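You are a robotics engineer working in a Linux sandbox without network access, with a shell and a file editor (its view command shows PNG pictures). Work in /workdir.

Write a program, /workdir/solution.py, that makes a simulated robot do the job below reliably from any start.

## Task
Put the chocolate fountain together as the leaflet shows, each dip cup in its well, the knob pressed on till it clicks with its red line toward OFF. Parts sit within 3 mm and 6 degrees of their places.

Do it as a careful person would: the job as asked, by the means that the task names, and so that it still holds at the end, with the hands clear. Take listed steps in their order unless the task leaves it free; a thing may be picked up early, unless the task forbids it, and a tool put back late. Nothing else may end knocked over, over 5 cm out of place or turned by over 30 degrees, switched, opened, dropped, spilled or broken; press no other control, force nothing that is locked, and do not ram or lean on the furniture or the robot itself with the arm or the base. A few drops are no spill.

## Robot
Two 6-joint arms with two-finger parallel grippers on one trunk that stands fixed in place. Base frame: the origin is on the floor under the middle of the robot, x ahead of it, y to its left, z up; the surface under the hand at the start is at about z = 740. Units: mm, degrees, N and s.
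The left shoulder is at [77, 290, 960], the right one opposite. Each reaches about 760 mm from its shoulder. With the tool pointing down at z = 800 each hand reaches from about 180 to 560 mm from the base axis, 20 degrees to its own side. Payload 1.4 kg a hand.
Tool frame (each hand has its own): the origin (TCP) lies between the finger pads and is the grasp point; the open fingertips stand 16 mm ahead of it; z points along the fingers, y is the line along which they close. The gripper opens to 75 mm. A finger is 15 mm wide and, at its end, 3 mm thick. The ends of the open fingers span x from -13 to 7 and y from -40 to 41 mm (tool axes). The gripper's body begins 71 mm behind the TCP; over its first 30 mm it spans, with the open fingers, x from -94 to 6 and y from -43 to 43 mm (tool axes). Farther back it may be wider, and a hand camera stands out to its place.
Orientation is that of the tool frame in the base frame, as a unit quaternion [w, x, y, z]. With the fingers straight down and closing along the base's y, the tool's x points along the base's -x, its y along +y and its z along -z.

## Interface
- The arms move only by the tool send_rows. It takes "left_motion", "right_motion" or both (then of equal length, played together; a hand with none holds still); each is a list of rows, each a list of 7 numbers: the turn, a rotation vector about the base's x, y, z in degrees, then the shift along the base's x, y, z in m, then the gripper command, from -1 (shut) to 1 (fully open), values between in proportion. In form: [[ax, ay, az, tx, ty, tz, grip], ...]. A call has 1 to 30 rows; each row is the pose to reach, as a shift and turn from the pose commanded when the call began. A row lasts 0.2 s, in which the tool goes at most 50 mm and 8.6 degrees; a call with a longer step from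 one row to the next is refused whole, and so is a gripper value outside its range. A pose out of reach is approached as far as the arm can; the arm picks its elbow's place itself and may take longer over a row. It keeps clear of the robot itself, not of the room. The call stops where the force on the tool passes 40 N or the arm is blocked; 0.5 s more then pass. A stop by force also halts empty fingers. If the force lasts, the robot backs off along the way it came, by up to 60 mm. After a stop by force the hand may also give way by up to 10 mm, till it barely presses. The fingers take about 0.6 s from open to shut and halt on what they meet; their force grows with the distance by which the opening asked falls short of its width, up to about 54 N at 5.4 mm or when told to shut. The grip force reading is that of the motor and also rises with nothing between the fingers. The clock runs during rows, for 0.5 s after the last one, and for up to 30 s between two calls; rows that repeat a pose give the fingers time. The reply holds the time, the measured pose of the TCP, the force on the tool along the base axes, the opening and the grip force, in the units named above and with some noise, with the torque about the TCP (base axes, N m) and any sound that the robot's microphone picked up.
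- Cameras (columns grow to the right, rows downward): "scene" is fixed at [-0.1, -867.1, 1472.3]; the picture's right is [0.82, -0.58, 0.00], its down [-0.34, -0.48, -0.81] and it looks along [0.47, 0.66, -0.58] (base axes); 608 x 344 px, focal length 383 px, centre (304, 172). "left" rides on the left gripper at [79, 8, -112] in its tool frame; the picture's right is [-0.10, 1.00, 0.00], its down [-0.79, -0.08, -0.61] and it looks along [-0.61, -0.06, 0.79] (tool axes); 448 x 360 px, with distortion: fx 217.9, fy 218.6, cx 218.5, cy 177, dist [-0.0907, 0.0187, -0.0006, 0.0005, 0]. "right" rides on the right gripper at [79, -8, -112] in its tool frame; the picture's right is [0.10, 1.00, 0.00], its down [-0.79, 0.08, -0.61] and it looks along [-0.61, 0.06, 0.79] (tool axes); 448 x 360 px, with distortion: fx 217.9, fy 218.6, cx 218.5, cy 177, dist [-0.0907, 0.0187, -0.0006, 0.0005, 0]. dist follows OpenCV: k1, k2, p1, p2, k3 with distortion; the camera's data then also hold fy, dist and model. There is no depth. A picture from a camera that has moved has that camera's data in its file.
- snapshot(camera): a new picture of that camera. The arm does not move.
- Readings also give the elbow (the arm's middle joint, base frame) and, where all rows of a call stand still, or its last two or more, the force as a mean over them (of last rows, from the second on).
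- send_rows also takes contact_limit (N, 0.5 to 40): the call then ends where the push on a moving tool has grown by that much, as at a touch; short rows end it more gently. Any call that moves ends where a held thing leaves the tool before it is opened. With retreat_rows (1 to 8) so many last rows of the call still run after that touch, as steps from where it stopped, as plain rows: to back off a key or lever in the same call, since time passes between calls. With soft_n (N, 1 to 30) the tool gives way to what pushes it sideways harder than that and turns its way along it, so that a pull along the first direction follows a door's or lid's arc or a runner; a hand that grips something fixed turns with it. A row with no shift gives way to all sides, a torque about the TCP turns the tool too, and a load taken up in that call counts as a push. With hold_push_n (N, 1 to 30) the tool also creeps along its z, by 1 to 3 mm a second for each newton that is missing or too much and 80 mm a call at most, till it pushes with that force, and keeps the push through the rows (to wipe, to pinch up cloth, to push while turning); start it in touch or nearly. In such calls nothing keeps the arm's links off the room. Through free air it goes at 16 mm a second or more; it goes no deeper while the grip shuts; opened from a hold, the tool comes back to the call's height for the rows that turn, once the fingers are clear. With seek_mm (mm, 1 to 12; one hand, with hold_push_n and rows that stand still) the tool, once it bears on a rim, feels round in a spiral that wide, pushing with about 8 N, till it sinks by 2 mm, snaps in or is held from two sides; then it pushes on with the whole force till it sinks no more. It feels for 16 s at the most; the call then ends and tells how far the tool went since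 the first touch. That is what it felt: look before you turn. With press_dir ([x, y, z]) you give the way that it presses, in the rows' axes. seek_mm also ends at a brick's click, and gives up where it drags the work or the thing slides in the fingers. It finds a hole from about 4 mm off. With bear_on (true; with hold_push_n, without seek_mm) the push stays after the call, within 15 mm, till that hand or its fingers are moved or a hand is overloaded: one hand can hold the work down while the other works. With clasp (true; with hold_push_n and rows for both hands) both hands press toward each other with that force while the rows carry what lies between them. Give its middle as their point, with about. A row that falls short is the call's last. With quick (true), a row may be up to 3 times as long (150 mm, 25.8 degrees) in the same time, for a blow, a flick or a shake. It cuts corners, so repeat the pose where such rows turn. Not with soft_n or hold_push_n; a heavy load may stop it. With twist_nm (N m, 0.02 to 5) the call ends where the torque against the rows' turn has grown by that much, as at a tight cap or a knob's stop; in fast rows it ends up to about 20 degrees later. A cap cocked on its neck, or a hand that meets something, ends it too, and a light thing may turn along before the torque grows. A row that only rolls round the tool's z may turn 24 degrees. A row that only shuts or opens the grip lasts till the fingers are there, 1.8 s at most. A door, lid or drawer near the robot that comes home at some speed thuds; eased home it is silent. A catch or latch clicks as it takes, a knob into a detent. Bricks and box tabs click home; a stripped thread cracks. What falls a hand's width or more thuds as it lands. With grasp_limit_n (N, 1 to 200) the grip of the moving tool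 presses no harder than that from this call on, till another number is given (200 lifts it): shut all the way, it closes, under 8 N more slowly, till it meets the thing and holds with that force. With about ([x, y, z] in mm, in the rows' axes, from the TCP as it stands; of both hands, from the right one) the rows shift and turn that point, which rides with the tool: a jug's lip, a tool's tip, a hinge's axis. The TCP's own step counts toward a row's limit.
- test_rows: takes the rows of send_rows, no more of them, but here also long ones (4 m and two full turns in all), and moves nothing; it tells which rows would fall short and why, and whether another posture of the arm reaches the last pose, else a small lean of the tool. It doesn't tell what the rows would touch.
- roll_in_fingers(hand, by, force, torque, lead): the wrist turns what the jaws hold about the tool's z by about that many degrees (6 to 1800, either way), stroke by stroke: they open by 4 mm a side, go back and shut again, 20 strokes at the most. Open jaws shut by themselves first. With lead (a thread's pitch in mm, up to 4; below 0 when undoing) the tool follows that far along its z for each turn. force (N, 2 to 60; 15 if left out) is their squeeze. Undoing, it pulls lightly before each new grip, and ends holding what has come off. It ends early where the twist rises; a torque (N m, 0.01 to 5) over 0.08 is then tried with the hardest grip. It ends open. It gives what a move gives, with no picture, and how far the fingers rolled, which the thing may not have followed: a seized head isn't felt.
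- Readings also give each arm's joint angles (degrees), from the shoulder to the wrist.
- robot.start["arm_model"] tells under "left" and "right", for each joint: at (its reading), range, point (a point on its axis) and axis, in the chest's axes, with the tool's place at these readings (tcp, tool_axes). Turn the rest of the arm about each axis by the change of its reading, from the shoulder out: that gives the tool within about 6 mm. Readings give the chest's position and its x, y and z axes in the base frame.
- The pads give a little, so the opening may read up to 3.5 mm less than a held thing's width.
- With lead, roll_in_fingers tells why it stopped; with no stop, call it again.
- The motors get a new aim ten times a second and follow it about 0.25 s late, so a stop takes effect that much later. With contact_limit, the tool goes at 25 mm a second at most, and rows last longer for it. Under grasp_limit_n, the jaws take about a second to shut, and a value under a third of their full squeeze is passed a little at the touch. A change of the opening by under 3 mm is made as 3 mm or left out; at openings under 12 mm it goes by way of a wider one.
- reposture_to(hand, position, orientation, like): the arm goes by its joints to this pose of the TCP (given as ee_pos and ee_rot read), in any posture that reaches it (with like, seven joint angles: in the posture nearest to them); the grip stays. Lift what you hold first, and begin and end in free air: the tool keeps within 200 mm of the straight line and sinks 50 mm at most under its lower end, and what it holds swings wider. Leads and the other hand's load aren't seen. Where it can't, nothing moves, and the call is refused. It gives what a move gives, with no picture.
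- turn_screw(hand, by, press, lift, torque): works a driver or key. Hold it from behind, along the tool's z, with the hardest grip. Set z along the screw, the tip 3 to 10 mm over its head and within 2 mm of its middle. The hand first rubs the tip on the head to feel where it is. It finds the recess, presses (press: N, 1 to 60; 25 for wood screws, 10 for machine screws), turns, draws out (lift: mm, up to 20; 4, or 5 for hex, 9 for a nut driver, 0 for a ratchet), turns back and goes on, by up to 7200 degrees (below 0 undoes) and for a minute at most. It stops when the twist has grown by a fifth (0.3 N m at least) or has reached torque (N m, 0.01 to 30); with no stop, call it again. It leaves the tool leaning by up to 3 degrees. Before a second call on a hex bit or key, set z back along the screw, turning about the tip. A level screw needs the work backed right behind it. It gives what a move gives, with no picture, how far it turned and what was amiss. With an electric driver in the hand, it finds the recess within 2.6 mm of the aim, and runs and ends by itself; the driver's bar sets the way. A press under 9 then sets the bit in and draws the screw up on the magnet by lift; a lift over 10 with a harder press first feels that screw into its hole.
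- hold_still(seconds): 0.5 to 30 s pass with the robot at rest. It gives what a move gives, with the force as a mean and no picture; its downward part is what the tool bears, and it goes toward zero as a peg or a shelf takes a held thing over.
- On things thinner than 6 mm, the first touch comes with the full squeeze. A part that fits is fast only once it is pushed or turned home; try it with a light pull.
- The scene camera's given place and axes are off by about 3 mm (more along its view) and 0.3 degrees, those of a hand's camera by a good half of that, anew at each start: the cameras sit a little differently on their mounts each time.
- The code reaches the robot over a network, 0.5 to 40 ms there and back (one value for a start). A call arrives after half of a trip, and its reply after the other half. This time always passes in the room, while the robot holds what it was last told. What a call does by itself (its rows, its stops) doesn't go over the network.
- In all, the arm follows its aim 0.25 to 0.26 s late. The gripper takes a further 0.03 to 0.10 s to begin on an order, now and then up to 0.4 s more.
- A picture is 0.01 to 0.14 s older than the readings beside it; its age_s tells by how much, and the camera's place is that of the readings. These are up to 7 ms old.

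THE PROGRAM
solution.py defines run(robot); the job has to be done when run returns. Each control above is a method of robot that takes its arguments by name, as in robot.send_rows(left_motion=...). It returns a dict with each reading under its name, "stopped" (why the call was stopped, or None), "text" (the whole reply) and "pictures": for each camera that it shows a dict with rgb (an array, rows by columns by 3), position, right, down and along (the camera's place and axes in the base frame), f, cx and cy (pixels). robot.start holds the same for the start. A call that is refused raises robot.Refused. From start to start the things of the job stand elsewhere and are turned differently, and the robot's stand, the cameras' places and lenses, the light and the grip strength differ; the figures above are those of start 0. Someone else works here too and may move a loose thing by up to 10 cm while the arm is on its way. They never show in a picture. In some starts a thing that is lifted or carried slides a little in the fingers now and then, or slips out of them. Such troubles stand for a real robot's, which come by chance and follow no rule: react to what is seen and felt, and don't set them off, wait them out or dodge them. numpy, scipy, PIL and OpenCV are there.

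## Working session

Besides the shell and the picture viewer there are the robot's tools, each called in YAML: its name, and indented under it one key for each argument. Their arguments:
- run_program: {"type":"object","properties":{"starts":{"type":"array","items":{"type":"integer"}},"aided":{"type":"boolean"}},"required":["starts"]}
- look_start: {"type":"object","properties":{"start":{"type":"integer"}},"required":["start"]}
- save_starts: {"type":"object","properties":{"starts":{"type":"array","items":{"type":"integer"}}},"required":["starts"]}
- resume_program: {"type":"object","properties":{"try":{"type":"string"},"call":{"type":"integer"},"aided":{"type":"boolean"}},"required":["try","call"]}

Start 0 reads:
clock: 0.0
left_ee_pos: [306.7, 132.6, 971.5]
left_ee_rot: [0.0, 0.0, 1.0, -0.003]
left_force: [0.0, -0.4, 0.3]
left_moment: [0.01, -0.02, 0.03]
left_finger_gap: 75.1
left_gripper_force: 0.2
left_joint angles: [29.8, 13.7, 0.0, 91.2, 74.9, 89.6, 29.8]
left_elbow: [131.0, 259.0, 1217.0]
right_ee_pos: [261.6, -72.4, 971.2]
right_ee_rot: [-0.004, -0.001, 1.0, -0.001]
right_force: [0.5, 0.3, 0.1]
right_moment: [0.03, 0.02, 0.0]
right_finger_gap: 75.1
right_gripper_force: 0.1
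right_joint angles: [42.7, 14.2, 0.0, 90.7, 75.6, 89.8, 42.6]
right_elbow: [121.9, -243.2, 1216.1]
chest position: [0.0, -0.0, 960.0]
chest axes: [[1.0, 0.0, 0.0], [0.0, 1.0, 0.0], [0.0, 0.0, 1.0]]
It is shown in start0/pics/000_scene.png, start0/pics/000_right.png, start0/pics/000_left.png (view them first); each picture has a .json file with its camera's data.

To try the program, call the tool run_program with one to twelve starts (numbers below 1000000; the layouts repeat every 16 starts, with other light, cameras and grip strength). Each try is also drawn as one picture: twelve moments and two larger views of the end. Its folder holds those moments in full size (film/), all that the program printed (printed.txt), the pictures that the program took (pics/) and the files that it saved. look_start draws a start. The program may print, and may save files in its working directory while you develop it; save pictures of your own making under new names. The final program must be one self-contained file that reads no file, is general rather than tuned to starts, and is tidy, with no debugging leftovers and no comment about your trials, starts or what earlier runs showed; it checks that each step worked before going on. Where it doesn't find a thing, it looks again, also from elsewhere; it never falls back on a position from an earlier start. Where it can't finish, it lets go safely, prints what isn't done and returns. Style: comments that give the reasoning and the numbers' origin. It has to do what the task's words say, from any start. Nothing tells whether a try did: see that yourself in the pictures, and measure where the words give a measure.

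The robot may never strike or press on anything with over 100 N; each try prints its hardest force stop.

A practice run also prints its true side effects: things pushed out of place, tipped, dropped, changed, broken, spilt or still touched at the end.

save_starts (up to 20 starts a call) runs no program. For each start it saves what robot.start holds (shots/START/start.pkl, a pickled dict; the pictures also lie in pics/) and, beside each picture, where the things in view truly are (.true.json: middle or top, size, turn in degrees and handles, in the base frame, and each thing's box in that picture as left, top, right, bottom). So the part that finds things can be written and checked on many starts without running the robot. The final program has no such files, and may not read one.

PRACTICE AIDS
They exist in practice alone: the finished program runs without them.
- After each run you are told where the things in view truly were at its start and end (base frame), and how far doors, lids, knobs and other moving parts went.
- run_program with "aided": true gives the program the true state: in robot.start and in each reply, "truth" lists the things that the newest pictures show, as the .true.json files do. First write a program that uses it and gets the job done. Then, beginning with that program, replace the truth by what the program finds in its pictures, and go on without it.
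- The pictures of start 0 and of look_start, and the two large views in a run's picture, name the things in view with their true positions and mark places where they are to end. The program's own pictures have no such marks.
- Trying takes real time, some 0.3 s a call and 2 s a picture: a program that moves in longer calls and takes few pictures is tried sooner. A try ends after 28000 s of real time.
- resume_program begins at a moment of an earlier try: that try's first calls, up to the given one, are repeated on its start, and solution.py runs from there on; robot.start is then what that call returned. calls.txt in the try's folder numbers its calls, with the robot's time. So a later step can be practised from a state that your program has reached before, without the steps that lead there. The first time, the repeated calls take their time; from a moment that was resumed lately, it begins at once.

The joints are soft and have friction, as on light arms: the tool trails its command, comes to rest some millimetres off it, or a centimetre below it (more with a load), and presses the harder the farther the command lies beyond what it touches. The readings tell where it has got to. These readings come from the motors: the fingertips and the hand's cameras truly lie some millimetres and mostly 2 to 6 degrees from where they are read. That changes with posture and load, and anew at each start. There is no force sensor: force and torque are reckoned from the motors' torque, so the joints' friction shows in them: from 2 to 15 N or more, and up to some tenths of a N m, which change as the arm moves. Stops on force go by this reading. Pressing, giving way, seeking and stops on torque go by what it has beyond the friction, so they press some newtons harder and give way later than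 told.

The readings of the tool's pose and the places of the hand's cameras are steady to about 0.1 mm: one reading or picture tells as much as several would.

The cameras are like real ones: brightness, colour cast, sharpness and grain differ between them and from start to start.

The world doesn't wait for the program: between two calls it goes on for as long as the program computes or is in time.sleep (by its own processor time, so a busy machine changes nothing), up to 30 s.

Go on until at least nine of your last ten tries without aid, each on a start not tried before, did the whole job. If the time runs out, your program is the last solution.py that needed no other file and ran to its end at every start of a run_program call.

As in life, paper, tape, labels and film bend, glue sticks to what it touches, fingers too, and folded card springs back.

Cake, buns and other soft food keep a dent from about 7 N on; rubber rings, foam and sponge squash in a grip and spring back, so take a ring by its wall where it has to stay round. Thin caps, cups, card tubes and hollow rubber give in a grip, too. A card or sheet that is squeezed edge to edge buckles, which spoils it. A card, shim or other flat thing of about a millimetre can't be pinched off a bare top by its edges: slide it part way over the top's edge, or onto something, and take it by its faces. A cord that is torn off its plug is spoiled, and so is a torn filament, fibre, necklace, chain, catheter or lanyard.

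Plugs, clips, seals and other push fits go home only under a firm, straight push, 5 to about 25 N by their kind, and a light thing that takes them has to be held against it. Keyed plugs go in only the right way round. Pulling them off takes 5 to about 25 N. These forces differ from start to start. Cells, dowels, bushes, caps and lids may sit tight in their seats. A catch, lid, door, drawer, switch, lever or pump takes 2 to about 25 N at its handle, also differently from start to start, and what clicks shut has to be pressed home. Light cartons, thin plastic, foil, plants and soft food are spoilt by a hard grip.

```bash
cd /workdir; ls -laR . | head -50; cat start0/pics/*.json; nproc; free -g; python3 -V; pip list 2>/dev/null
```

```text
.:
total 16
drwxr-xr-x  4 agent agent 4096 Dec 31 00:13 .
drwxr-xr-x 22 root  root  4096 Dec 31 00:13 ..
drwxr-xr-x  2 agent agent 4096 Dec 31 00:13 pics
drwxr-xr-x  3 agent agent 4096 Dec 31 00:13 start0

./pics:
total 8
drwxr-xr-x 2 agent agent 4096 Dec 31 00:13 .
drwxr-xr-x 4 agent agent 4096 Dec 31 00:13 ..

./start0:
total 12
drwxr-xr-x 3 agent agent 4096 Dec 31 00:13 .
drwxr-xr-x 4 agent agent 4096 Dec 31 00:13 ..
drwxr-xr-x 2 agent agent 4096 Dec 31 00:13 pics

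./start0/pics:
total 828
drwxr-xr-x 2 agent agent   4096 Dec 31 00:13 .
drwxr-xr-x 3 agent agent   4096 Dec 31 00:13 ..
-rw-r--r-- 1 agent agent    276 Jan  1  1970 000_left.json
-rw-r--r-- 1 agent agent 251627 Jan  1  1970 000_left.png
-rw-r--r-- 1 agent agent    275 Jan  1  1970 000_right.json
-rw-r--r-- 1 agent agent 237414 Jan  1  1970 000_right.png
-rw-r--r-- 1 agent agent    195 Jan  1  1970 000_scene.json
-rw-r--r-- 1 agent agent 334904 Jan  1  1970 000_scene.png
{"position": [228.1, 140.1, 1084.0], "right": [0.0978, 0.9952, -0.0077], "down": [0.7866, -0.0725, 0.6132], "along": [0.6096, -0.066, -0.7899], "f": 217.9, "cx": 218.5, "cy": 177.0, "fy": 218.6, "dist": [-0.0907, 0.0187, -0.0006, 0.0005, 0], "model": "radial", "age_s": 0.042}{"position": [183.8, -80.1, 1084.3], "right": [-0.0981, 0.9951, -0.0019], "down": [0.7923, 0.0792, 0.6051], "along": [0.6022, 0.0578, -0.7963], "f": 217.9, "cx": 218.5, "cy": 177.0, "fy": 218.6, "dist": [-0.0907, 0.0187, -0.0006, 0.0005, 0], "model": "radial", "age_s": 0.04}{"position": [-0.1, -867.1, 1472.3], "right": [0.8166, -0.5773, 0.0], "down": [-0.337, -0.4767, -0.8119], "along": [0.4687, 0.6629, -0.5838], "f": 383.3, "cx": 304.0, "cy": 172.0, "age_s": 0.035}2
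               total        used        free      shared  buff/cache   available
Mem:               3           0           3           0           0           3
Swap:              0           0           0
Python 3.13.15
```

View /workdir/start0/pics/000_scene.png

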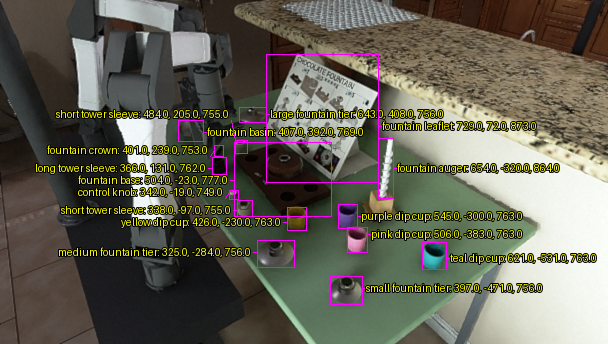

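View /workdir/start0/pics/000_right.png

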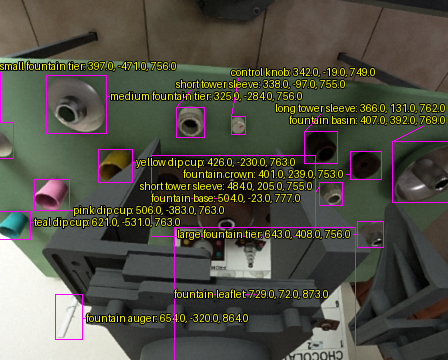

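View /workdir/start0/pics/000_left.png

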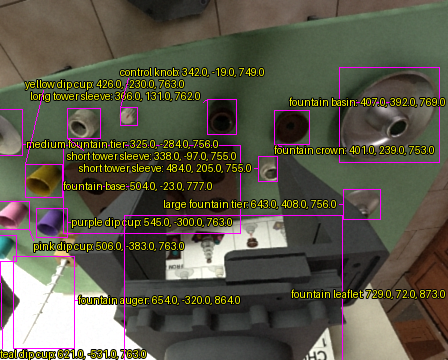

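save_starts:
  starts: [0,1,2,3,4,5,6,7,8,9,10,11,12,13,14,15]

```text
shots/0: start.pkl, pics/000_scene.true.json, pics/000_right.true.json, pics/000_left.true.json
shots/1: start.pkl, pics/000_scene.true.json, pics/000_right.true.json, pics/000_left.true.json
shots/2: start.pkl, pics/000_scene.true.json, pics/000_right.true.json, pics/000_left.true.json
shots/3: start.pkl, pics/000_scene.true.json, pics/000_right.true.json, pics/000_left.true.json
shots/4: start.pkl, pics/000_scene.true.json, pics/000_right.true.json, pics/000_left.true.json
shots/5: start.pkl, pics/000_scene.true.json, pics/000_right.true.json, pics/000_left.true.json
shots/6: start.pkl, pics/000_scene.true.json, pics/000_right.true.json, pics/000_left.true.json
shots/7: start.pkl, pics/000_scene.true.json, pics/000_right.true.json, pics/000_left.true.json
shots/8: start.pkl, pics/000_scene.true.json, pics/000_right.true.json, pics/000_left.true.json
shots/9: start.pkl, pics/000_scene.true.json, pics/000_right.true.json, pics/000_left.true.json
shots/10: start.pkl, pics/000_scene.true.json, pics/000_right.true.json, pics/000_left.true.json
shots/11: start.pkl, pics/000_scene.true.json, pics/000_right.true.json, pics/000_left.true.json
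shots/12: start.pkl, pics/000_scene.true.json, pics/000_right.true.json, pics/000_left.true.json
shots/13: start.pkl, pics/000_scene.true.json, pics/000_right.true.json, pics/000_left.true.json
shots/14: start.pkl, pics/000_scene.true.json, pics/000_right.true.json, pics/000_left.true.json
shots/15: start.pkl, pics/000_scene.true.json, pics/000_right.true.json, pics/000_left.true.json
```

```bash
cd /workdir; ls -la shots/0 shots/0/pics; cat shots/0/pics/000_scene.true.json; python3 -c "
import pickle
d=pickle.load(open('shots/0/start.pkl','rb'))
for k,v in d.items():
    if k=='pictures':
        for c,p in v.items():
            print(c,{a:(b.shape if a=='rgb' else b) for a,b in p.items()})
    else: print(k,v)
"; python3 -c "
import cv2,scipy,numpy,PIL;print(cv2.__version__,scipy.__version__,numpy.__version__,PIL.__version__)"; which gcc g++ cc; python3 -c "import matplotlib" ; python3 -c "import torch"; python3 -c "import sklearn"
```

```text
shots/0:
total 1576
drwxr-xr-x  3 agent agent    4096 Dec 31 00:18 .
drwxr-xr-x 18 agent agent    4096 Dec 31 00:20 ..
drwxr-xr-x  2 agent agent    4096 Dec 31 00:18 pics
-rw-r--r--  1 agent agent 1599975 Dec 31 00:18 start.pkl

shots/0/pics:
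total 788
drwxr-xr-x 2 agent agent   4096 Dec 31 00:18 .
drwxr-xr-x 3 agent agent   4096 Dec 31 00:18 ..
-rw-r--r-- 1 agent agent    276 Jan  1  1970 000_left.json
-rw-r--r-- 1 agent agent 237800 Jan  1  1970 000_left.png
-rw-r--r-- 1 agent agent   2789 Jan  1  1970 000_left.true.json
-rw-r--r-- 1 agent agent    275 Jan  1  1970 000_right.json
-rw-r--r-- 1 agent agent 220764 Jan  1  1970 000_right.png
-rw-r--r-- 1 agent agent   2793 Jan  1  1970 000_right.true.json
-rw-r--r-- 1 agent agent    195 Jan  1  1970 000_scene.json
-rw-r--r-- 1 agent agent 309093 Jan  1  1970 000_scene.png
-rw-r--r-- 1 agent agent   2831 Jan  1  1970 000_scene.true.json
{"time_s": 0.0, "things": [{"name": "fountain base", "centre": [504.0, -23.0, 777.0], "size": [320.0, 170.0, 74.0], "yaw": -93.0, "tilt": 0, "foot_top_z": [740.0, 814.0], "box": [234, 142, 331, 216]}, {"name": "fountain basin", "centre": [407.0, 392.0, 769.0], "size": [151.0, 151.0, 58.0], "yaw": -115.0, "tilt": 0, "foot_top_z": [740.0, 798.0], "box": [178, 120, 203, 141]}, {"name": "long tower sleeve", "centre": [366.0, 131.0, 762.0], "size": [42.0, 42.0, 44.0], "yaw": 65.0, "tilt": 0, "foot_top_z": [740.0, 784.0], "box": [212, 157, 226, 174]}, {"name": "large fountain tier", "centre": [643.0, 408.0, 756.0], "size": [112.0, 112.0, 32.0], "yaw": -152.0, "tilt": 0, "foot_top_z": [740.0, 772.0], "box": [239, 107, 266, 122]}, {"name": "short tower sleeve", "centre": [484.0, 205.0, 755.0], "size": [42.0, 42.0, 30.0], "yaw": 178.0, "tilt": 0, "foot_top_z": [740.0, 770.0], "box": [235, 140, 247, 153]}, {"name": "medium fountain tier", "centre": [325.0, -284.0, 756.0], "size": [92.0, 92.0, 32.0], "yaw": 108.0, "tilt": 0, "foot_top_z": [740.0, 772.0], "box": [257, 240, 294, 267]}, {"name": "short tower sleeve", "centre": [338.0, -97.0, 755.0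], "size": [42.0, 42.0, 30.0], "yaw": 59.0, "tilt": 0, "foot_top_z": [740.0, 770.0], "box": [237, 200, 252, 216]}, {"name": "small fountain tier", "centre": [397.0, -471.0, 756.0], "size": [72.0, 72.0, 32.0], "yaw": -35.0, "tilt": 0, "foot_top_z": [740.0, 772.0], "box": [330, 276, 362, 304]}, {"name": "fountain auger", "centre": [654.0, -320.0, 864.0], "size": [22.0, 22.0, 233.0], "yaw": -113.0, "tilt": 0, "foot_top_z": [748.0, 981.0], "box": [378, 138, 393, 198]}, {"name": "fountain crown", "centre": [401.0, 239.0, 753.0], "size": [54.0, 54.0, 26.0], "yaw": 143.0, "tilt": 0, "foot_top_z": [740.0, 766.0], "box": [214, 145, 223, 156]}, {"name": "pink dip cup", "centre": [506.0, -383.0, 763.0], "size": [50.0, 48.0, 46.0], "yaw": -25.0, "tilt": 0, "foot_top_z": [740.0, 786.0], "box": [347, 227, 367, 252]}, {"name": "teal dip cup", "centre": [621.0, -531.0, 763.0], "size": [50.0, 48.0, 46.0], "yaw": -4.0, "tilt": 0, "foot_top_z": [740.0, 786.0], "box": [422, 242, 446, 269]}, {"name": "yellow dip cup", "centre": [426.0, -230.0, 763.0], "size": [50.0, 48.0, 46.0], "yaw": 7.0, "tilt": 0, "foot_top_z": [740.0, 786.0], "box": [287, 207, 306, 230]}, {"name": "purple dip cup", "centre": [545.0, -300.0, 763.0], "size": [50.0, 48.0, 46.0], "yaw": -55.0, "tilt": 0, "foot_top_z": [740.0, 786.0], "box": [338, 204, 357, 228]}, {"name": "control knob", "centre": [342.0, -19.0, 749.0], "size": [23.0, 23.0, 18.0], "yaw": -53.0, "tilt": 0, "foot_top_z": [740.0, 757.0], "box": [229, 190, 238, 199]}, {"name": "fountain leaflet", "centre": [729.0, 72.0, 873.0], "size": [420.0, 193.0, 265.0], "yaw": -90.0, "tilt": 0, "foot_top_z": [740.0, 1005.0], "box": [266, 54, 378, 182]}]}stopped None
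text clock: 0.0
left_ee_pos: [306.7, 132.6, 971.5]
left_ee_rot: [0.0, 0.0, 1.0, -0.003]
left_force: [0.0, -0.4, 0.3]
left_moment: [0.01, -0.02, 0.03]
left_finger_gap: 75.1
left_gripper_force: 0.2
left_joint angles: [29.8, 13.7, 0.0, 91.2, 74.9, 89.6, 29.8]
left_elbow: [131.0, 259.0, 1217.0]
right_ee_pos: [261.6, -72.4, 971.2]
right_ee_rot: [-0.004, -0.001, 1.0, -0.001]
right_force: [0.5, 0.3, 0.1]
right_moment: [0.03, 0.02, 0.0]
right_finger_gap: 75.1
right_gripper_force: 0.1
right_joint angles: [42.7, 14.2, 0.0, 90.7, 75.6, 89.8, 42.6]
right_elbow: [121.9, -243.2, 1216.1]
chest position: [0.0, -0.0, 960.0]
chest axes: [[1.0, 0.0, 0.0], [0.0, 1.0, 0.0], [0.0, 0.0, 1.0]]
clock 0.0
left_ee_pos [306.7, 132.6, 971.5]
left_ee_rot [0.0, 0.0, 1.0, -0.003]
left_force [0.0, -0.4, 0.3]
left_moment [0.01, -0.02, 0.03]
left_finger_gap 75.1
left_gripper_force 0.2
left_joint angles [29.8, 13.7, 0.0, 91.2, 74.9, 89.6, 29.8]
left_elbow [131.0, 259.0, 1217.0]
right_ee_pos [261.6, -72.4, 971.2]
right_ee_rot [-0.004, -0.001, 1.0, -0.001]
right_force [0.5, 0.3, 0.1]
right_moment [0.03, 0.02, 0.0]
right_finger_gap 75.1
right_gripper_force 0.1
right_joint angles [42.7, 14.2, 0.0, 90.7, 75.6, 89.8, 42.6]
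right_elbow [121.9, -243.2, 1216.1]
chest position [0.0, -0.0, 960.0]
chest axes [[1.0, 0.0, 0.0], [0.0, 1.0, 0.0], [0.0, 0.0, 1.0]]
scene {'position': array([-1.0000e-01, -8.6710e+02,  1.4723e+03]), 'right': array([ 0.8166, -0.5773,  0.    ]), 'down': array([-0.337 , -0.4767, -0.8119]), 'along': array([ 0.4687,  0.6629, -0.5838]), 'f': 383.3, 'cx': 304.0, 'cy': 172.0, 'age_s': 0.035, 'rgb': (344, 608, 3)}
right {'position': array([ 183.8,  -80.1, 1084.3]), 'right': array([-0.0981,  0.9951, -0.0019]), 'down': array([0.7923, 0.0792, 0.6051]), 'along': array([ 0.6022,  0.0578, -0.7963]), 'f': 217.9, 'cx': 218.5, 'cy': 177.0, 'fy': 218.6, 'dist': array([-0.0907,  0.0187, -0.0006,  0.0005,  0.    ]), 'model': 'radial', 'age_s': 0.04, 'rgb': (360, 448, 3)}
left {'position': array([ 228.1,  140.1, 1084. ]), 'right': array([ 0.0978,  0.9952, -0.0077]), 'down': array([ 0.7866, -0.0725,  0.6132]), 'along': array([ 0.6096, -0.066 , -0.7899]), 'f': 217.9, 'cx': 218.5, 'cy': 177.0, 'fy': 218.6, 'dist': array([-0.0907,  0.0187, -0.0006,  0.0005,  0.    ]), 'model': 'radial', 'age_s': 0.042, 'rgb': (360, 448, 3)}
arm_model {'left': {'at': [29.8, 13.66, 0.0, 91.18, 74.93, 89.65, 29.79], 'range': [[-148.0, 173.0], [-88.0, 118.0], [0.0, 0.0], [2.0, 175.0], [-88.0, 88.0], [2.0, 178.0], [-118.0, 118.0]], 'point': [[60.0, 300.0, -40.9], [77.3, 290.0, 0.0], [77.3, 290.0, 0.0], [131.4, 259.1, 256.5], [350.3, 133.7, 251.8], [384.8, 113.9, 178.0], [350.6, 133.3, 142.5]], 'axis': [[0.0, 0.0, -1.0], [0.497, 0.8677, 0.0], [0.0, 0.0, 0.0], [0.497, 0.8677, 0.0], [0.497, 0.8677, 0.0], [0.8677, -0.497, 0.0041], [-0.0005, 0.0074, 1.0]], 'slides': [False, False, False, False, False, False, False], 'tcp': [306.6, 132.4, 11.5], 'tool_axes': [[-1.0, 0.0004, -0.0005], [0.0004, 1.0, -0.0074], [0.0005, -0.0074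, -1.0]]}, 'right': {'at': [42.69, 14.15, 0.0, 90.72, 75.59, 89.76, 42.63], 'range': [[-148.0, 173.0], [-88.0, 118.0], [0.0, 0.0], [2.0, 175.0], [-88.0, 88.0], [2.0, 178.0], [-118.0, 118.0]], 'point': [[60.0, -300.0, -40.9], [74.7, -286.4, 0.0], [74.7, -286.4, 0.0], [122.1, -242.6, 256.0], [307.5, -71.7, 251.1], [336.1, -45.3, 176.8], [306.8, -72.2, 141.8]], 'axis': [[0.0, 0.0, 1.0], [-0.678, 0.735, 0.0], [0.0, 0.0, 0.0], [-0.678, 0.735, 0.0], [-0.678, 0.735, 0.0], [-0.735, -0.678, 0.0081], [-0.0088, -0.0024, -1.0]], 'slides': [False, False, False, False, False, False, False], 'tcp': [261.6, -72.5, 11.2], 'tool_axes': [[-1.0, -0.001, 0.0088], [-0.001, 1.0, -0.0023], [-0.0088, -0.0024, -1.0]]}}
4.12.0 1.16.1 2.3.5 12.3.0which: no gcc in (/usr/local/sbin:/usr/local/bin:/usr/sbin:/usr/bin:/sbin:/bin)
which: no g++ in (/usr/local/sbin:/usr/local/bin:/usr/sbin:/usr/bin:/sbin:/bin)
which: no cc in (/usr/local/sbin:/usr/local/bin:/usr/sbin:/usr/bin:/sbin:/bin)
Traceback (most recent call last):
  File "<string>", line 1, in <module>
    import matplotlib
ModuleNotFoundError: No module named 'matplotlib'
Traceback (most recent call last):
  File "<string>", line 1, in <module>
    import torch
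ModuleNotFoundError: No module named 'torch'
Traceback (most recent call last):
  File "<string>", line 1, in <module>
    import sklearn
ModuleNotFoundError: No module named 'sklearn'
```

```bash
cd /workdir; mkdir -p v; cat > /workdir/mont.py <<'E'
import sys,cv2,numpy as np
def mont(files,out,cols,scale=1.0,labels=None):
    ims=[cv2.imread(f) if isinstance(f,str) else f for f in files]
    ims=[cv2.resize(i,None,fx=scale,fy=scale,interpolation=cv2.INTER_CUBIC if scale>1 else cv2.INTER_AREA) for i in ims]
    h=max(i.shape[0] for i in ims);w=max(i.shape[1] for i in ims)
    rows=(len(ims)+cols-1)//cols
    M=np.zeros((rows*h,cols*w,3),np.uint8)
    for k,i in enumerate(ims):
        i=i.copy()
        if labels: cv2.putText(i,str(labels[k]),(3,14),0,0.45,(0,255,255),1)
        M[k//cols*h:k//cols*h+i.shape[0],k%cols*w:k%cols*w+i.shape[1]]=i
    cv2.imwrite(out,M)
if __name__=='__main__':
    mont(sys.argv[4:],sys.argv[1],int(sys.argv[2]),float(sys.argv[3]),[f.split('/')[-1] for f in sys.argv[4:]])
E
python3 mont.py v/a.png 1 3 shots/0/pics/000_scene.png; python3 mont.py v/b.png 3 1 shots/{1,2,3,4,5,6,7,8,9,10,11,12,13,14,15}/pics/000_scene.png
```

```text
(no output)
```

View /workdir/v/a.png

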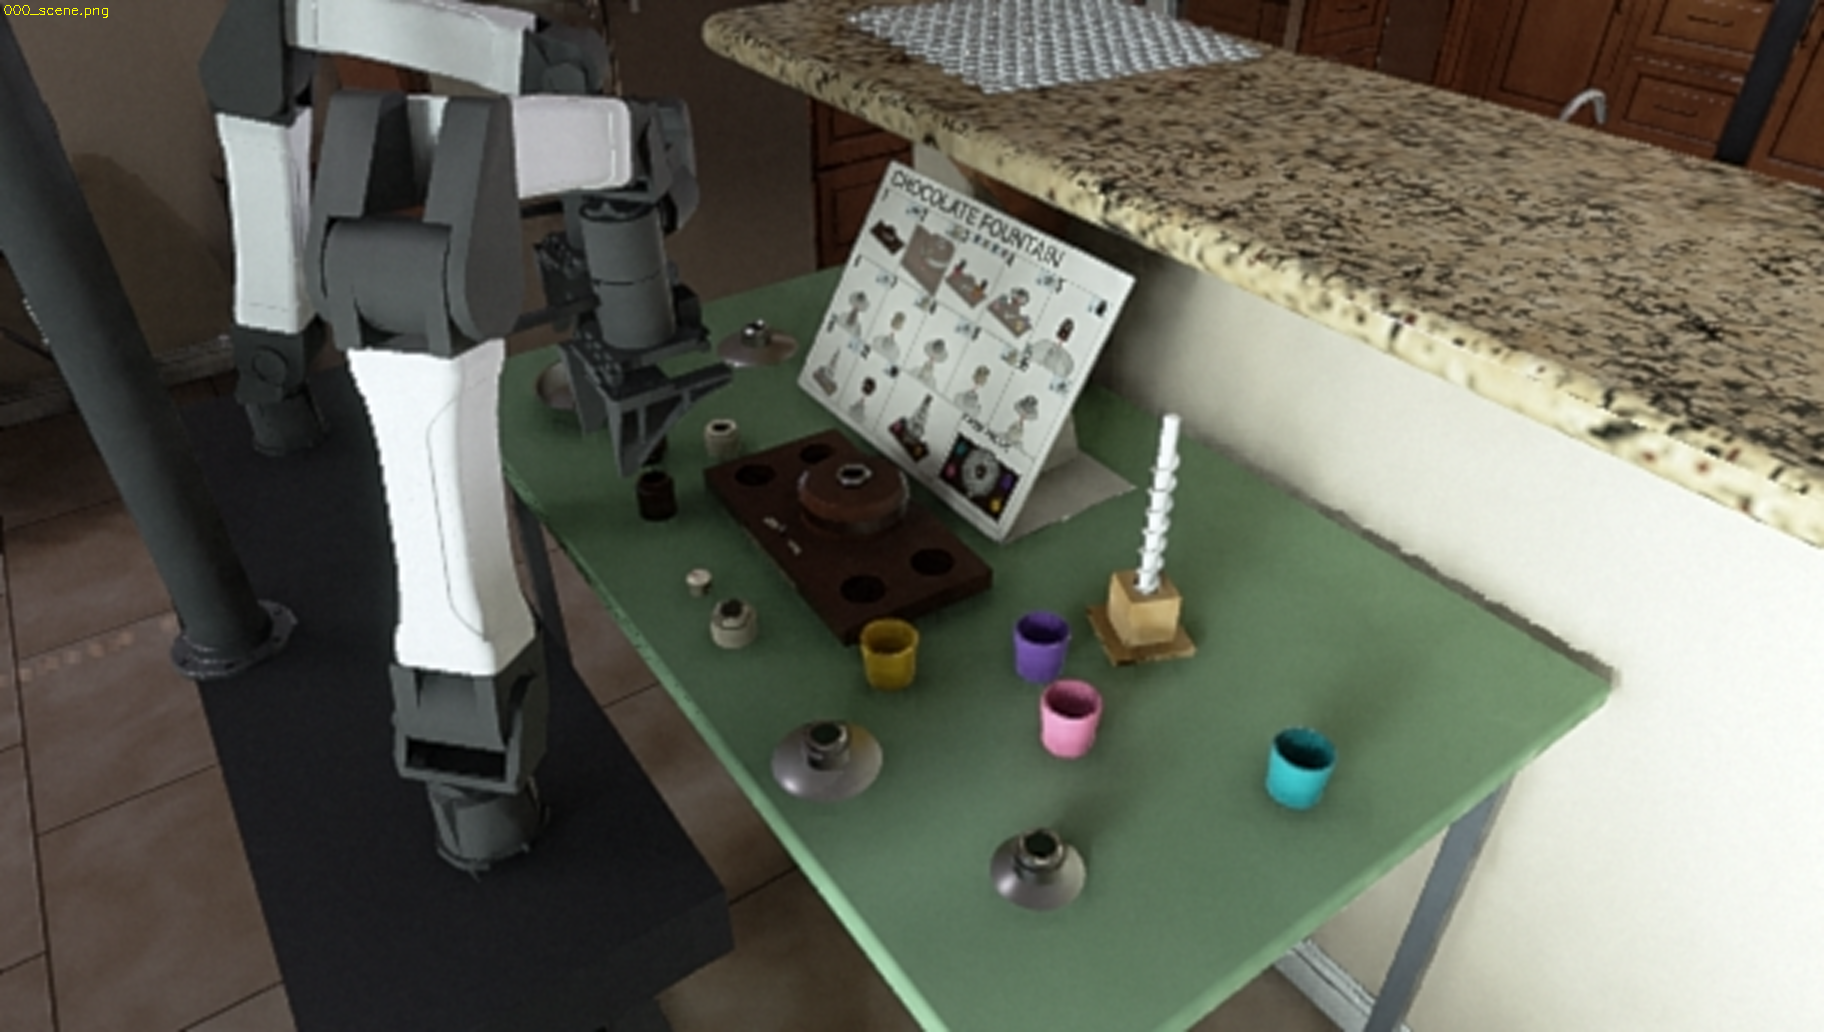

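View /workdir/v/b.png

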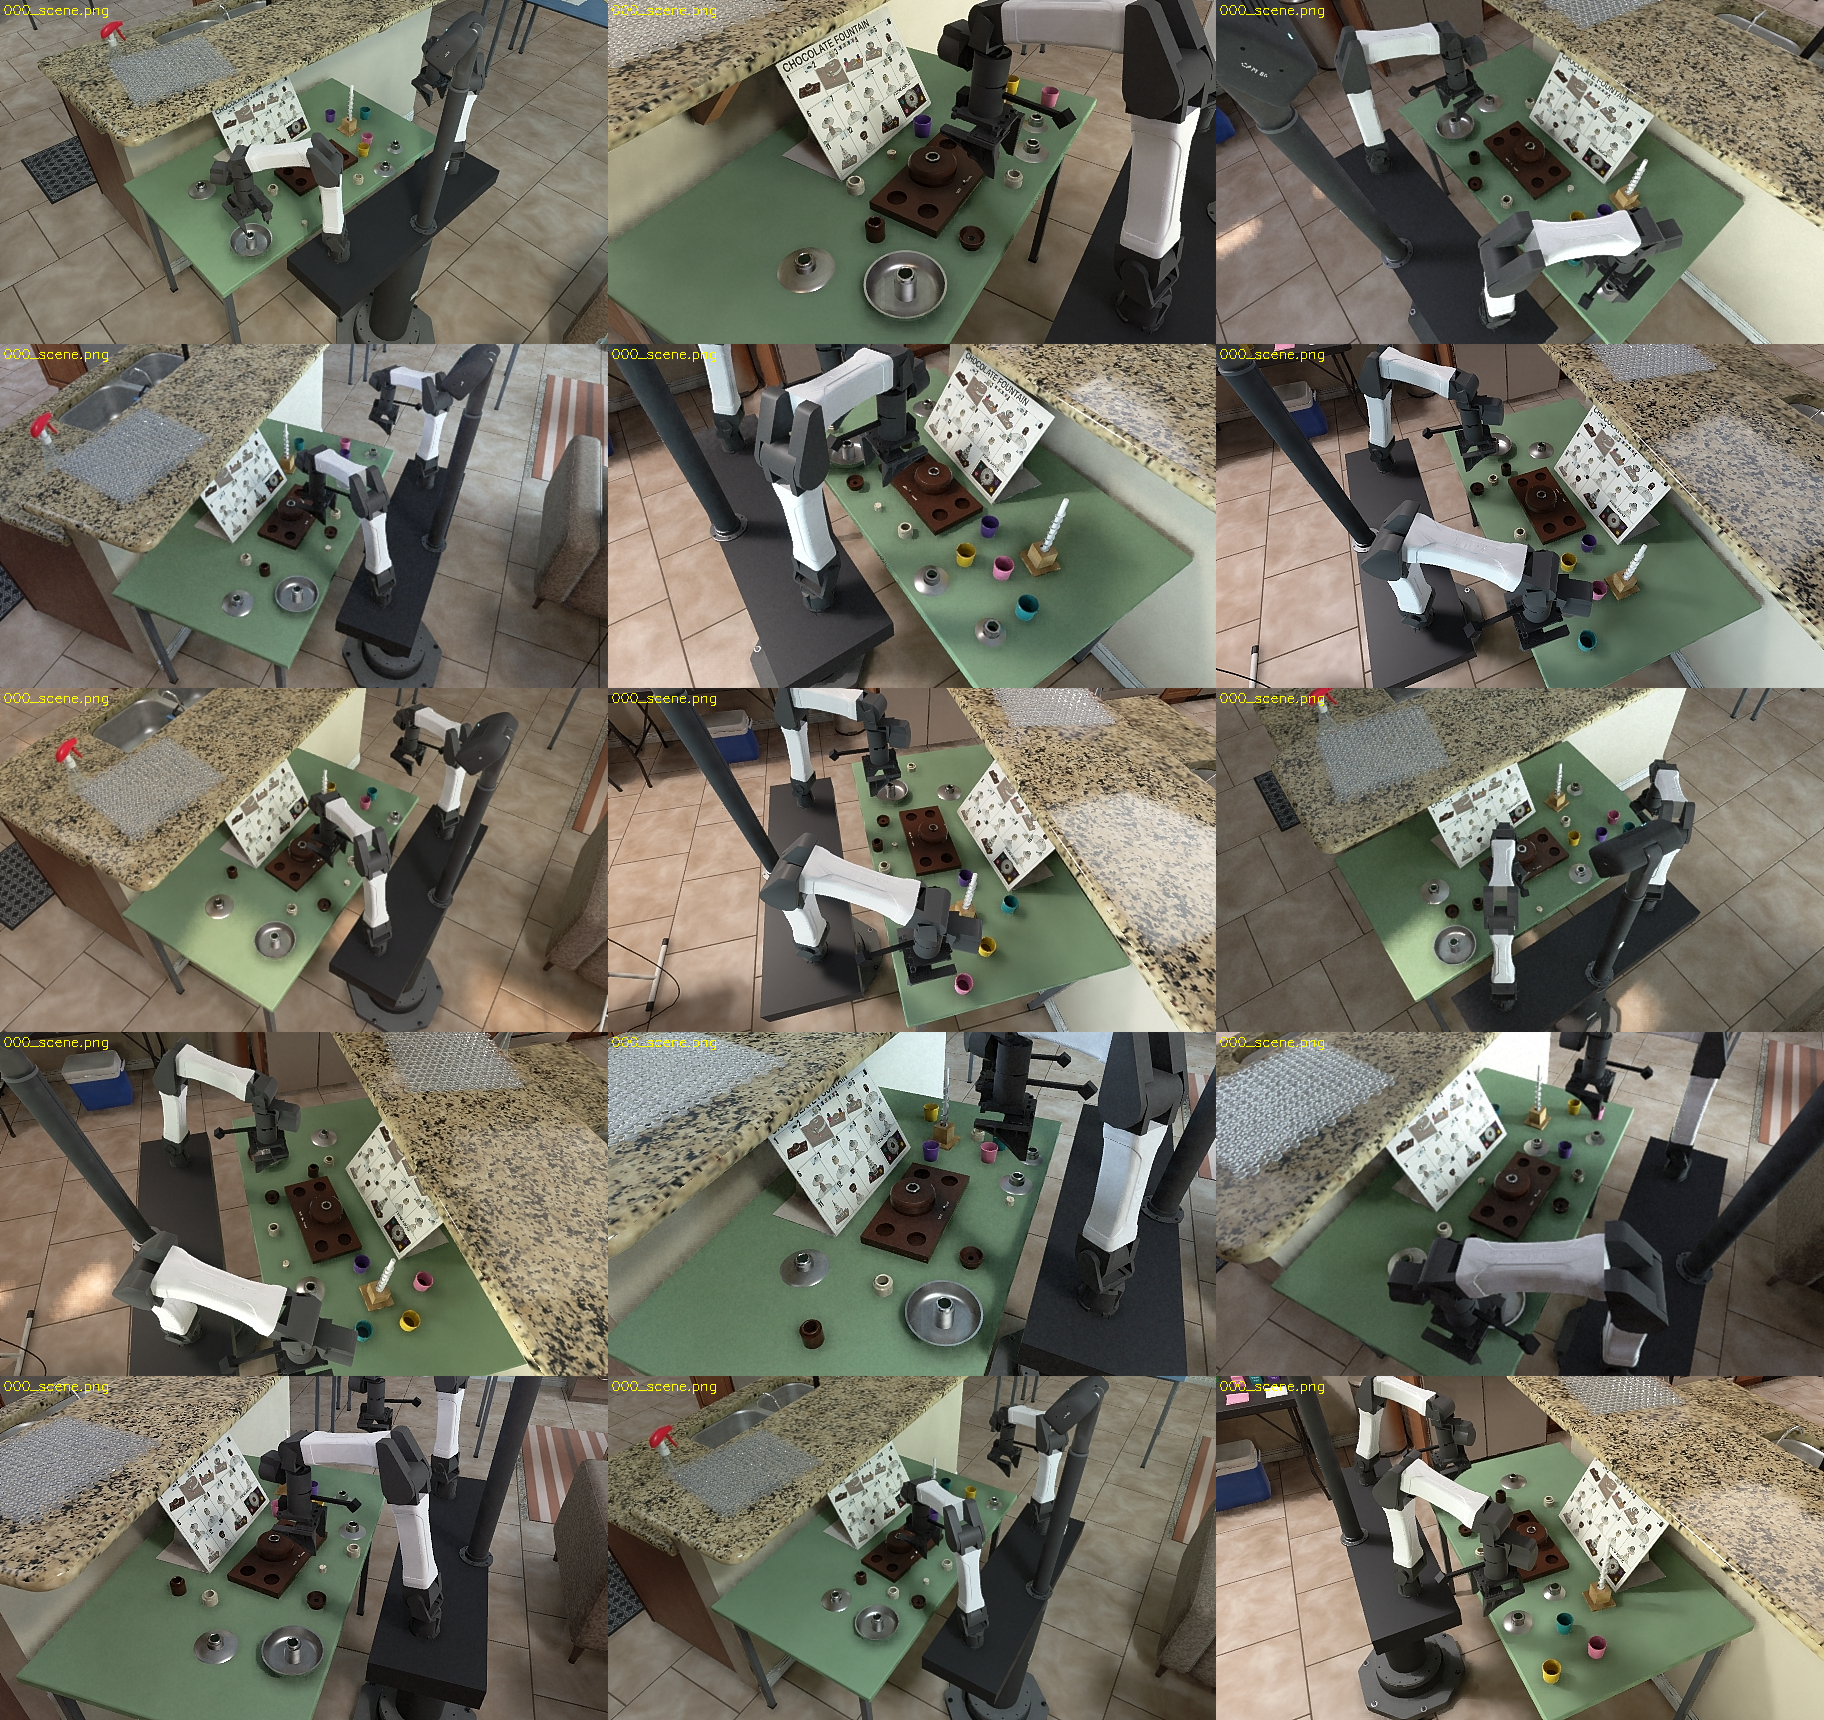

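```bash
cd /workdir; cat > tab.py <<'E'
import json,glob,pickle,collections,numpy as np
A=collections.defaultdict(list)
for s in range(16):
    T={}
    for c in ['scene','left','right']:
        for t in json.load(open(f'shots/{s}/pics/000_{c}.true.json'))['things']:
            T[(t['name'],tuple(t['centre']))]=t
    d=pickle.load(open(f'shots/{s}/start.pkl','rb'))
    print(s,d['left_ee_pos'],d['right_ee_pos'],d['left_ee_rot'],d['chest position'],d['pictures']['scene']['position'],d['pictures']['scene']['f'],d['pictures']['left']['f'],d['pictures']['left']['cx'],d['pictures']['left']['dist'],len(T))
    for (n,c),t in T.items(): A[n].append((s,c,t['yaw'],t['size'],t['foot_top_z']))
for n,l in A.items():
    print(n,l[0][3],set(tuple(x[4]) for x in l))
    print('   ',' '.join(f"{s}:({c[0]:.0f},{c[1]:.0f},{y:.0f})" for s,c,y,_,_ in l))
E
python3 tab.py
```

```text
0 [306.7, 132.6, 971.5] [261.6, -72.4, 971.2] [0.0, 0.0, 1.0, -0.003] [0.0, -0.0, 960.0] [-1.0000e-01 -8.6710e+02  1.4723e+03] 383.3 217.9 218.5 [-0.0907  0.0187 -0.0006  0.0005  0.    ] 16
1 [251.8, 477.7, 970.3] [272.4, -454.2, 992.0] [-0.006, -0.001, 1.0, 0.007] [0.1, 0.4, 960.2] [-548.7 1004.7 2081.4] 472.6 217.9 218.5 [-0.0907  0.0187 -0.0006  0.0005  0.    ] 16
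2 [340.1, 203.5, 970.7] [279.9, -435.2, 968.4] [0.002, -0.001, 1.0, 0.003] [0.1, 0.0, 960.0] [ 131.8  833.3 1474.8] 472.6 217.9 218.5 [-0.0907  0.0187 -0.0006  0.0005  0.    ] 16
3 [319.6, 231.2, 996.7] [282.7, -435.2, 969.2] [0.001, 0.0, 1.0, -0.003] [-0.0, 0.1, 960.0] [   3.9 -464.4 1753.6] 326.8 217.9 218.5 [-0.0907  0.0187 -0.0006  0.0005  0.    ] 16
4 [313.7, 115.2, 972.0] [262.5, -461.2, 970.3] [0.001, 0.0, 1.0, -0.004] [-0.1, -0.0, 960.0] [ -68.8 1194.2 2145.6] 472.6 217.9 218.5 [-0.0907  0.0187 -0.0006  0.0005  0.    ] 15
5 [303.0, 131.8, 973.8] [278.7, -183.9, 1027.1] [-0.008, 0.002, 1.0, 0.003] [0.0, -0.0, 959.8] [  -5.6 -753.1 1610.7] 390.5 217.9 218.5 [-0.0907  0.0187 -0.0006  0.0005  0.    ] 15
6 [315.8, 106.1, 972.8] [265.8, -458.7, 970.9] [0.0, 0.002, 1.0, -0.003] [-0.1, 0.0, 960.0] [ 194.8 -653.  1675.1] 314.9 217.9 218.5 [-0.0907  0.0187 -0.0006  0.0005  0.    ] 16
7 [310.1, 128.2, 993.0] [273.4, -447.1, 994.7] [0.004, 0.001, 1.0, 0.001] [-0.1, -0.2, 960.1] [-141.7 1066.9 2274.9] 472.6 217.9 218.5 [-0.0907  0.0187 -0.0006  0.0005  0.    ] 16
8 [299.3, 148.8, 1020.0] [280.2, -432.0, 968.3] [-0.001, 0.001, 1.0, 0.002] [-0.1, -0.1, 959.8] [ 238.5 -657.4 1669.6] 307.5 217.9 218.5 [-0.0907  0.0187 -0.0006  0.0005  0.    ] 16
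9 [319.6, 96.7, 972.2] [245.3, -486.1, 970.4] [0.002, 0.002, 1.0, -0.004] [0.0, 0.1, 959.9] [-324.5  511.7 2331.7] 472.6 217.9 218.5 [-0.0907  0.0187 -0.0006  0.0005  0.    ] 15
10 [310.9, 125.9, 971.7] [272.9, -451.1, 969.8] [0.003, 0.001, 1.0, 0.001] [-0.1, -0.1, 960.0] [ 285.3 -594.6 1725.5] 332.1 217.9 218.5 [-0.0907  0.0187 -0.0006  0.0005  0.    ] 16
11 [248.4, 111.1, 1025.7] [310.0, -127.3, 971.5] [-0.002, 0.001, 1.0, -0.004] [0.0, 0.1, 960.0] [ 177.9  842.2 1480.5] 428.6 217.9 218.5 [-0.0907  0.0187 -0.0006  0.0005  0.    ] 16
12 [300.4, 394.0, 968.9] [312.3, -282.0, 1031.0] [-0.005, -0.001, 1.0, 0.009] [-0.0, 0.1, 959.8] [ 158.9  548.3 1645. ] 352.8 217.9 218.5 [-0.0907  0.0187 -0.0006  0.0005  0.    ] 16
13 [340.7, 199.2, 971.5] [281.1, -437.0, 967.8] [0.001, 0.0, 1.0, -0.005] [0.1, -0.0, 960.1] [ 100.1 1076.8 1674.3] 472.6 217.9 218.5 [-0.0907  0.0187 -0.0006  0.0005  0.    ] 16
14 [312.3, 116.2, 971.7] [257.4, -470.2, 969.3] [0.0, 0.002, 1.0, -0.003] [-0.0, 0.0, 959.9] [-221.4 1130.6 2073.7] 472.6 217.9 218.5 [-0.0907  0.0187 -0.0006  0.0005  0.    ] 16
15 [272.0, 34.0, 972.0] [194.7, -522.5, 971.0] [0.004, 0.002, 1.0, -0.001] [-0.0, 0.0, 960.0] [   -7.2 -1199.6  1808.1] 441.5 217.9 218.5 [-0.0907  0.0187 -0.0006  0.0005  0.    ] 16
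fountain base [320.0, 170.0, 74.0] {(740.0, 814.0)}
    0:(504,-23,-93) 1:(494,-15,-92) 2:(525,80,-90) 3:(498,71,-93) 4:(511,-24,-93) 5:(506,-70,-90) 6:(563,-4,91) 7:(511,23,-97) 8:(492,100,-91) 9:(505,-94,-91) 10:(500,19,-86) 11:(483,84,-90) 12:(489,-104,-92) 13:(507,32,-100) 14:(514,-26,-97) 15:(494,-165,-91)
fountain basin [151.0, 151.0, 58.0] {(740.0, 798.0)}
    0:(407,392,-115) 1:(358,434,-139) 2:(423,385,-85) 3:(384,367,-159) 4:(341,335,-64) 5:(375,205,100) 6:(493,361,122) 7:(393,420,66) 8:(404,398,-118) 9:(345,321,-94) 10:(371,361,24) 11:(315,367,-5) 12:(376,250,164) 13:(349,380,-125) 14:(391,342,-107) 15:(366,153,121)
long tower sleeve [42.0, 42.0, 44.0] {(740.0, 784.0)}
    0:(366,131,65) 1:(565,363,-114) 2:(553,297,-106) 3:(349,193,84) 4:(496,280,61) 5:(566,150,-68) 6:(490,210,-94) 7:(713,255,-4) 8:(293,108,-96) 9:(441,164,-115) 10:(530,226,-98) 11:(530,504,-14) 12:(517,122,-78) 13:(731,255,131) 14:(564,197,-17) 15:(519,122,70)
large fountain tier [112.0, 112.0, 32.0] {(740.0, 772.0)}
    0:(643,408,-152) 1:(714,410,-30) 2:(617,441,97) 3:(579,399,-86) 4:(523,436,12) 5:(752,290,6) 6:(680,279,-180) 7:(664,402,46) 8:(664,353,10) 9:(592,268,167) 10:(628,413,-172) 11:(647,358,-27) 12:(656,259,63) 13:(544,405,-73) 14:(589,318,-105) 15:(619,221,-89)
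short tower sleeve [42.0, 42.0, 30.0] {(740.0, 770.0)}
    0:(484,205,178) 0:(338,-97,59) 1:(510,208,32) 1:(324,-87,83) 2:(677,203,-1) 2:(376,-14,134) 3:(701,274,157) 3:(324,-27,-67) 4:(586,262,-94) 4:(363,-96,-159) 5:(392,362,-152) 5:(357,-174,140) 6:(424,181,13) 6:(424,-98,85) 7:(417,272,-115) 7:(334,-54,167) 8:(536,551,1) 8:(299,3,-81) 9:(358,120,61) 9:(565,-348,-68) 10:(604,263,-12) 10:(331,7,-63) 11:(459,343,32) 11:(444,-306,43) 12:(623,121,-180) 12:(336,-261,24) 13:(628,265,-76) 13:(297,-56,-33) 14:(423,192,-54) 14:(322,-36,142) 15:(681,18,47) 15:(332,-142,144)
medium fountain tier [92.0, 92.0, 32.0] {(740.0, 772.0)}
    0:(325,-284,108) 1:(298,-221,-127) 2:(383,-154,110) 3:(327,-196,-34) 4:(393,-309,-154) 5:(330,-339,-10) 6:(420,-258,-90) 7:(367,-225,106) 8:(316,-119,68) 9:(334,-244,-172) 10:(398,-227,-140) 11:(278,-121,-95) 12:(524,-336,-93) 13:(327,-171,-176) 14:(322,-304,-39) 15:(326,-457,-25)
small fountain tier [72.0, 72.0, 32.0] {(740.0, 772.0)}
    0:(397,-471,-35) 1:(356,-360,-54) 2:(417,-274,92) 3:(371,-447,114) 4:(344,-539,-46) 5:(366,-528,140) 6:(461,-388,-179) 7:(298,-379,-134) 8:(340,-304,59) 9:(689,-502,-18) 10:(362,-371,93) 11:(265,-261,-86) 12:(344,-470,14) 13:(405,-345,8) 14:(324,-491,103) 15:(480,-399,108)
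fountain auger [22.0, 22.0, 233.0] {(748.0, 981.0)}
    0:(654,-320,-113) 1:(585,-305,-90) 2:(558,-310,-102) 3:(644,-285,-102) 4:(676,-297,-84) 5:(604,-447,-104) 6:(651,-392,-88) 7:(588,-248,-93) 8:(519,-242,-90) 9:(675,-386,-80) 10:(587,-293,-88) 11:(537,-249,-99) 12:(582,-470,-92) 13:(612,-347,-92) 14:(564,-357,-86) 15:(592,-485,-98)
fountain crown [54.0, 54.0, 26.0] {(740.0, 766.0)}
    0:(401,239,143) 1:(330,92,-96) 2:(374,210,-58) 3:(283,99,-56) 4:(342,10,99) 5:(326,68,-21) 6:(349,159,-107) 7:(322,191,-96) 8:(338,232,142) 9:(470,259,-92) 10:(352,140,-79) 11:(310,200,-167) 12:(341,-113,21) 13:(345,189,4) 14:(321,183,93) 15:(325,-6,-81)
pink dip cup [50.0, 48.0, 46.0] {(740.0, 786.0)}
    0:(506,-383,-25) 1:(463,-293,5) 2:(426,-403,83) 3:(569,-434,-94) 4:(485,-536,8) 5:(493,-421,-21) 6:(561,-387,-82) 7:(445,-371,93) 8:(438,-458,20) 9:(460,-519,63) 10:(732,-294,-168) 11:(382,-206,69) 12:(382,-596,-85) 13:(594,-191,-97) 14:(473,-358,-20) 15:(479,-647,53)
teal dip cup [50.0, 48.0, 46.0] {(740.0, 786.0)}
    0:(621,-531,-4) 1:(601,-430,-8) 2:(498,-172,85) 3:(358,-318,-104) 4:(684,-450,-164) 5:(466,-535,-168) 6:(456,-505,-2) 7:(445,-440,-84) 8:(672,-255,-142) 9:(374,-530,-69) 10:(506,-387,99) 11:(367,-282,-167) 12:(745,-422,24) 13:(621,-475,131) 14:(567,-483,-140) 15:(438,-537,-97)
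yellow dip cup [50.0, 48.0, 46.0] {(740.0, 786.0)}
    0:(426,-230,7) 1:(425,-226,0) 2:(551,-409,-8) 3:(451,-237,34) 4:(511,-272,84) 5:(438,-337,-137) 6:(522,-267,-126) 7:(623,-366,-56) 8:(543,-372,-130) 9:(470,-315,-101) 10:(643,-393,79) 11:(624,-363,-66) 12:(475,-584,-1) 13:(470,-236,-92) 14:(440,-485,-67) 15:(329,-660,29)
purple dip cup [50.0, 48.0, 46.0] {(740.0, 786.0)}
    0:(545,-300,-55) 1:(696,-296,139) 2:(662,-74,21) 3:(537,-277,-133) 4:(456,-455,167) 5:(552,-298,39) 6:(618,-229,104) 7:(497,-205,153) 8:(565,-121,80) 9:(420,-420,-12) 10:(571,-195,-88) 11:(542,-148,-157) 12:(419,-343,-24) 13:(521,-349,38) 14:(510,-264,25) 15:(361,-279,85)
control knob [23.0, 23.0, 18.0] {(740.0, 757.0)}
    0:(342,-19,-53) 1:(300,231,-67) 2:(675,55,46) 3:(532,-133,-77) 4:(323,85,65) 5:(339,-52,-25) 6:(389,-154,-4) 7:(302,49,-52) 8:(359,99,-98) 9:(294,-14,-144) 10:(343,-127,-84) 11:(276,-35,-62) 12:(620,-99,-105) 13:(367,50,82) 14:(350,76,-81) 15:(323,-219,-144)
fountain leaflet [420.0, 193.0, 265.0] {(740.0, 1005.0)}
    0:(729,72,-90)
auger holder [80.0, 80.0, 60.0] {(740.0, 800.0)}
    1:(585,-305,-90) 2:(558,-310,-102) 3:(644,-285,-102) 6:(651,-392,-88) 7:(588,-248,-93) 8:(519,-242,-90) 10:(587,-293,-88) 11:(537,-249,-99) 12:(582,-470,-92) 13:(612,-347,-92) 14:(564,-357,-86) 15:(592,-485,-98)
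```

look_start:
  start: 2

```text
clock: 0.0
left_ee_pos: [340.1, 203.5, 970.7]
left_ee_rot: [0.002, -0.001, 1.0, 0.003]
left_force: [0.3, -0.4, -0.1]
left_moment: [0.01, 0.0, -0.02]
left_finger_gap: 75.0
left_gripper_force: 0.1
left_joint angles: [16.8, 14.4, 0.0, 90.4, 75.2, 90.4, 16.9]
left_elbow: [142.1, 275.0, 1216.0]
right_ee_pos: [279.9, -435.2, 968.4]
right_ee_rot: [-0.002, 0.002, 1.0, -0.008]
right_force: [-0.4, 0.2, 0.6]
right_moment: [-0.02, 0.02, 0.02]
right_finger_gap: 75.0
right_gripper_force: 0.0
right_joint angles: [-26.6, 5.2, 0.0, 101.9, 72.8, 90.9, -26.5]
right_elbow: [98.9, -320.2, 1223.1]
chest position: [0.1, 0.0, 960.0]
chest axes: [[1.0, 0.0, 0.0], [0.0, 1.0, 0.0], [0.0, 0.0, 1.0]]
pictures: runs/002_start2/pics/000_scene.png, runs/002_start2/pics/000_right.png, runs/002_start2/pics/000_left.png
```

```bash
cd /workdir; ls runs runs/*; python3 mont.py v/a.png 1 3 runs/002_start2/pics/000_scene.png; python3 mont.py v/b.png 4 1 shots/{1,2,3,4,5,6}/pics/000_{left,right}.png
```

```text
runs:
002_start2

runs/002_start2:
pics
```

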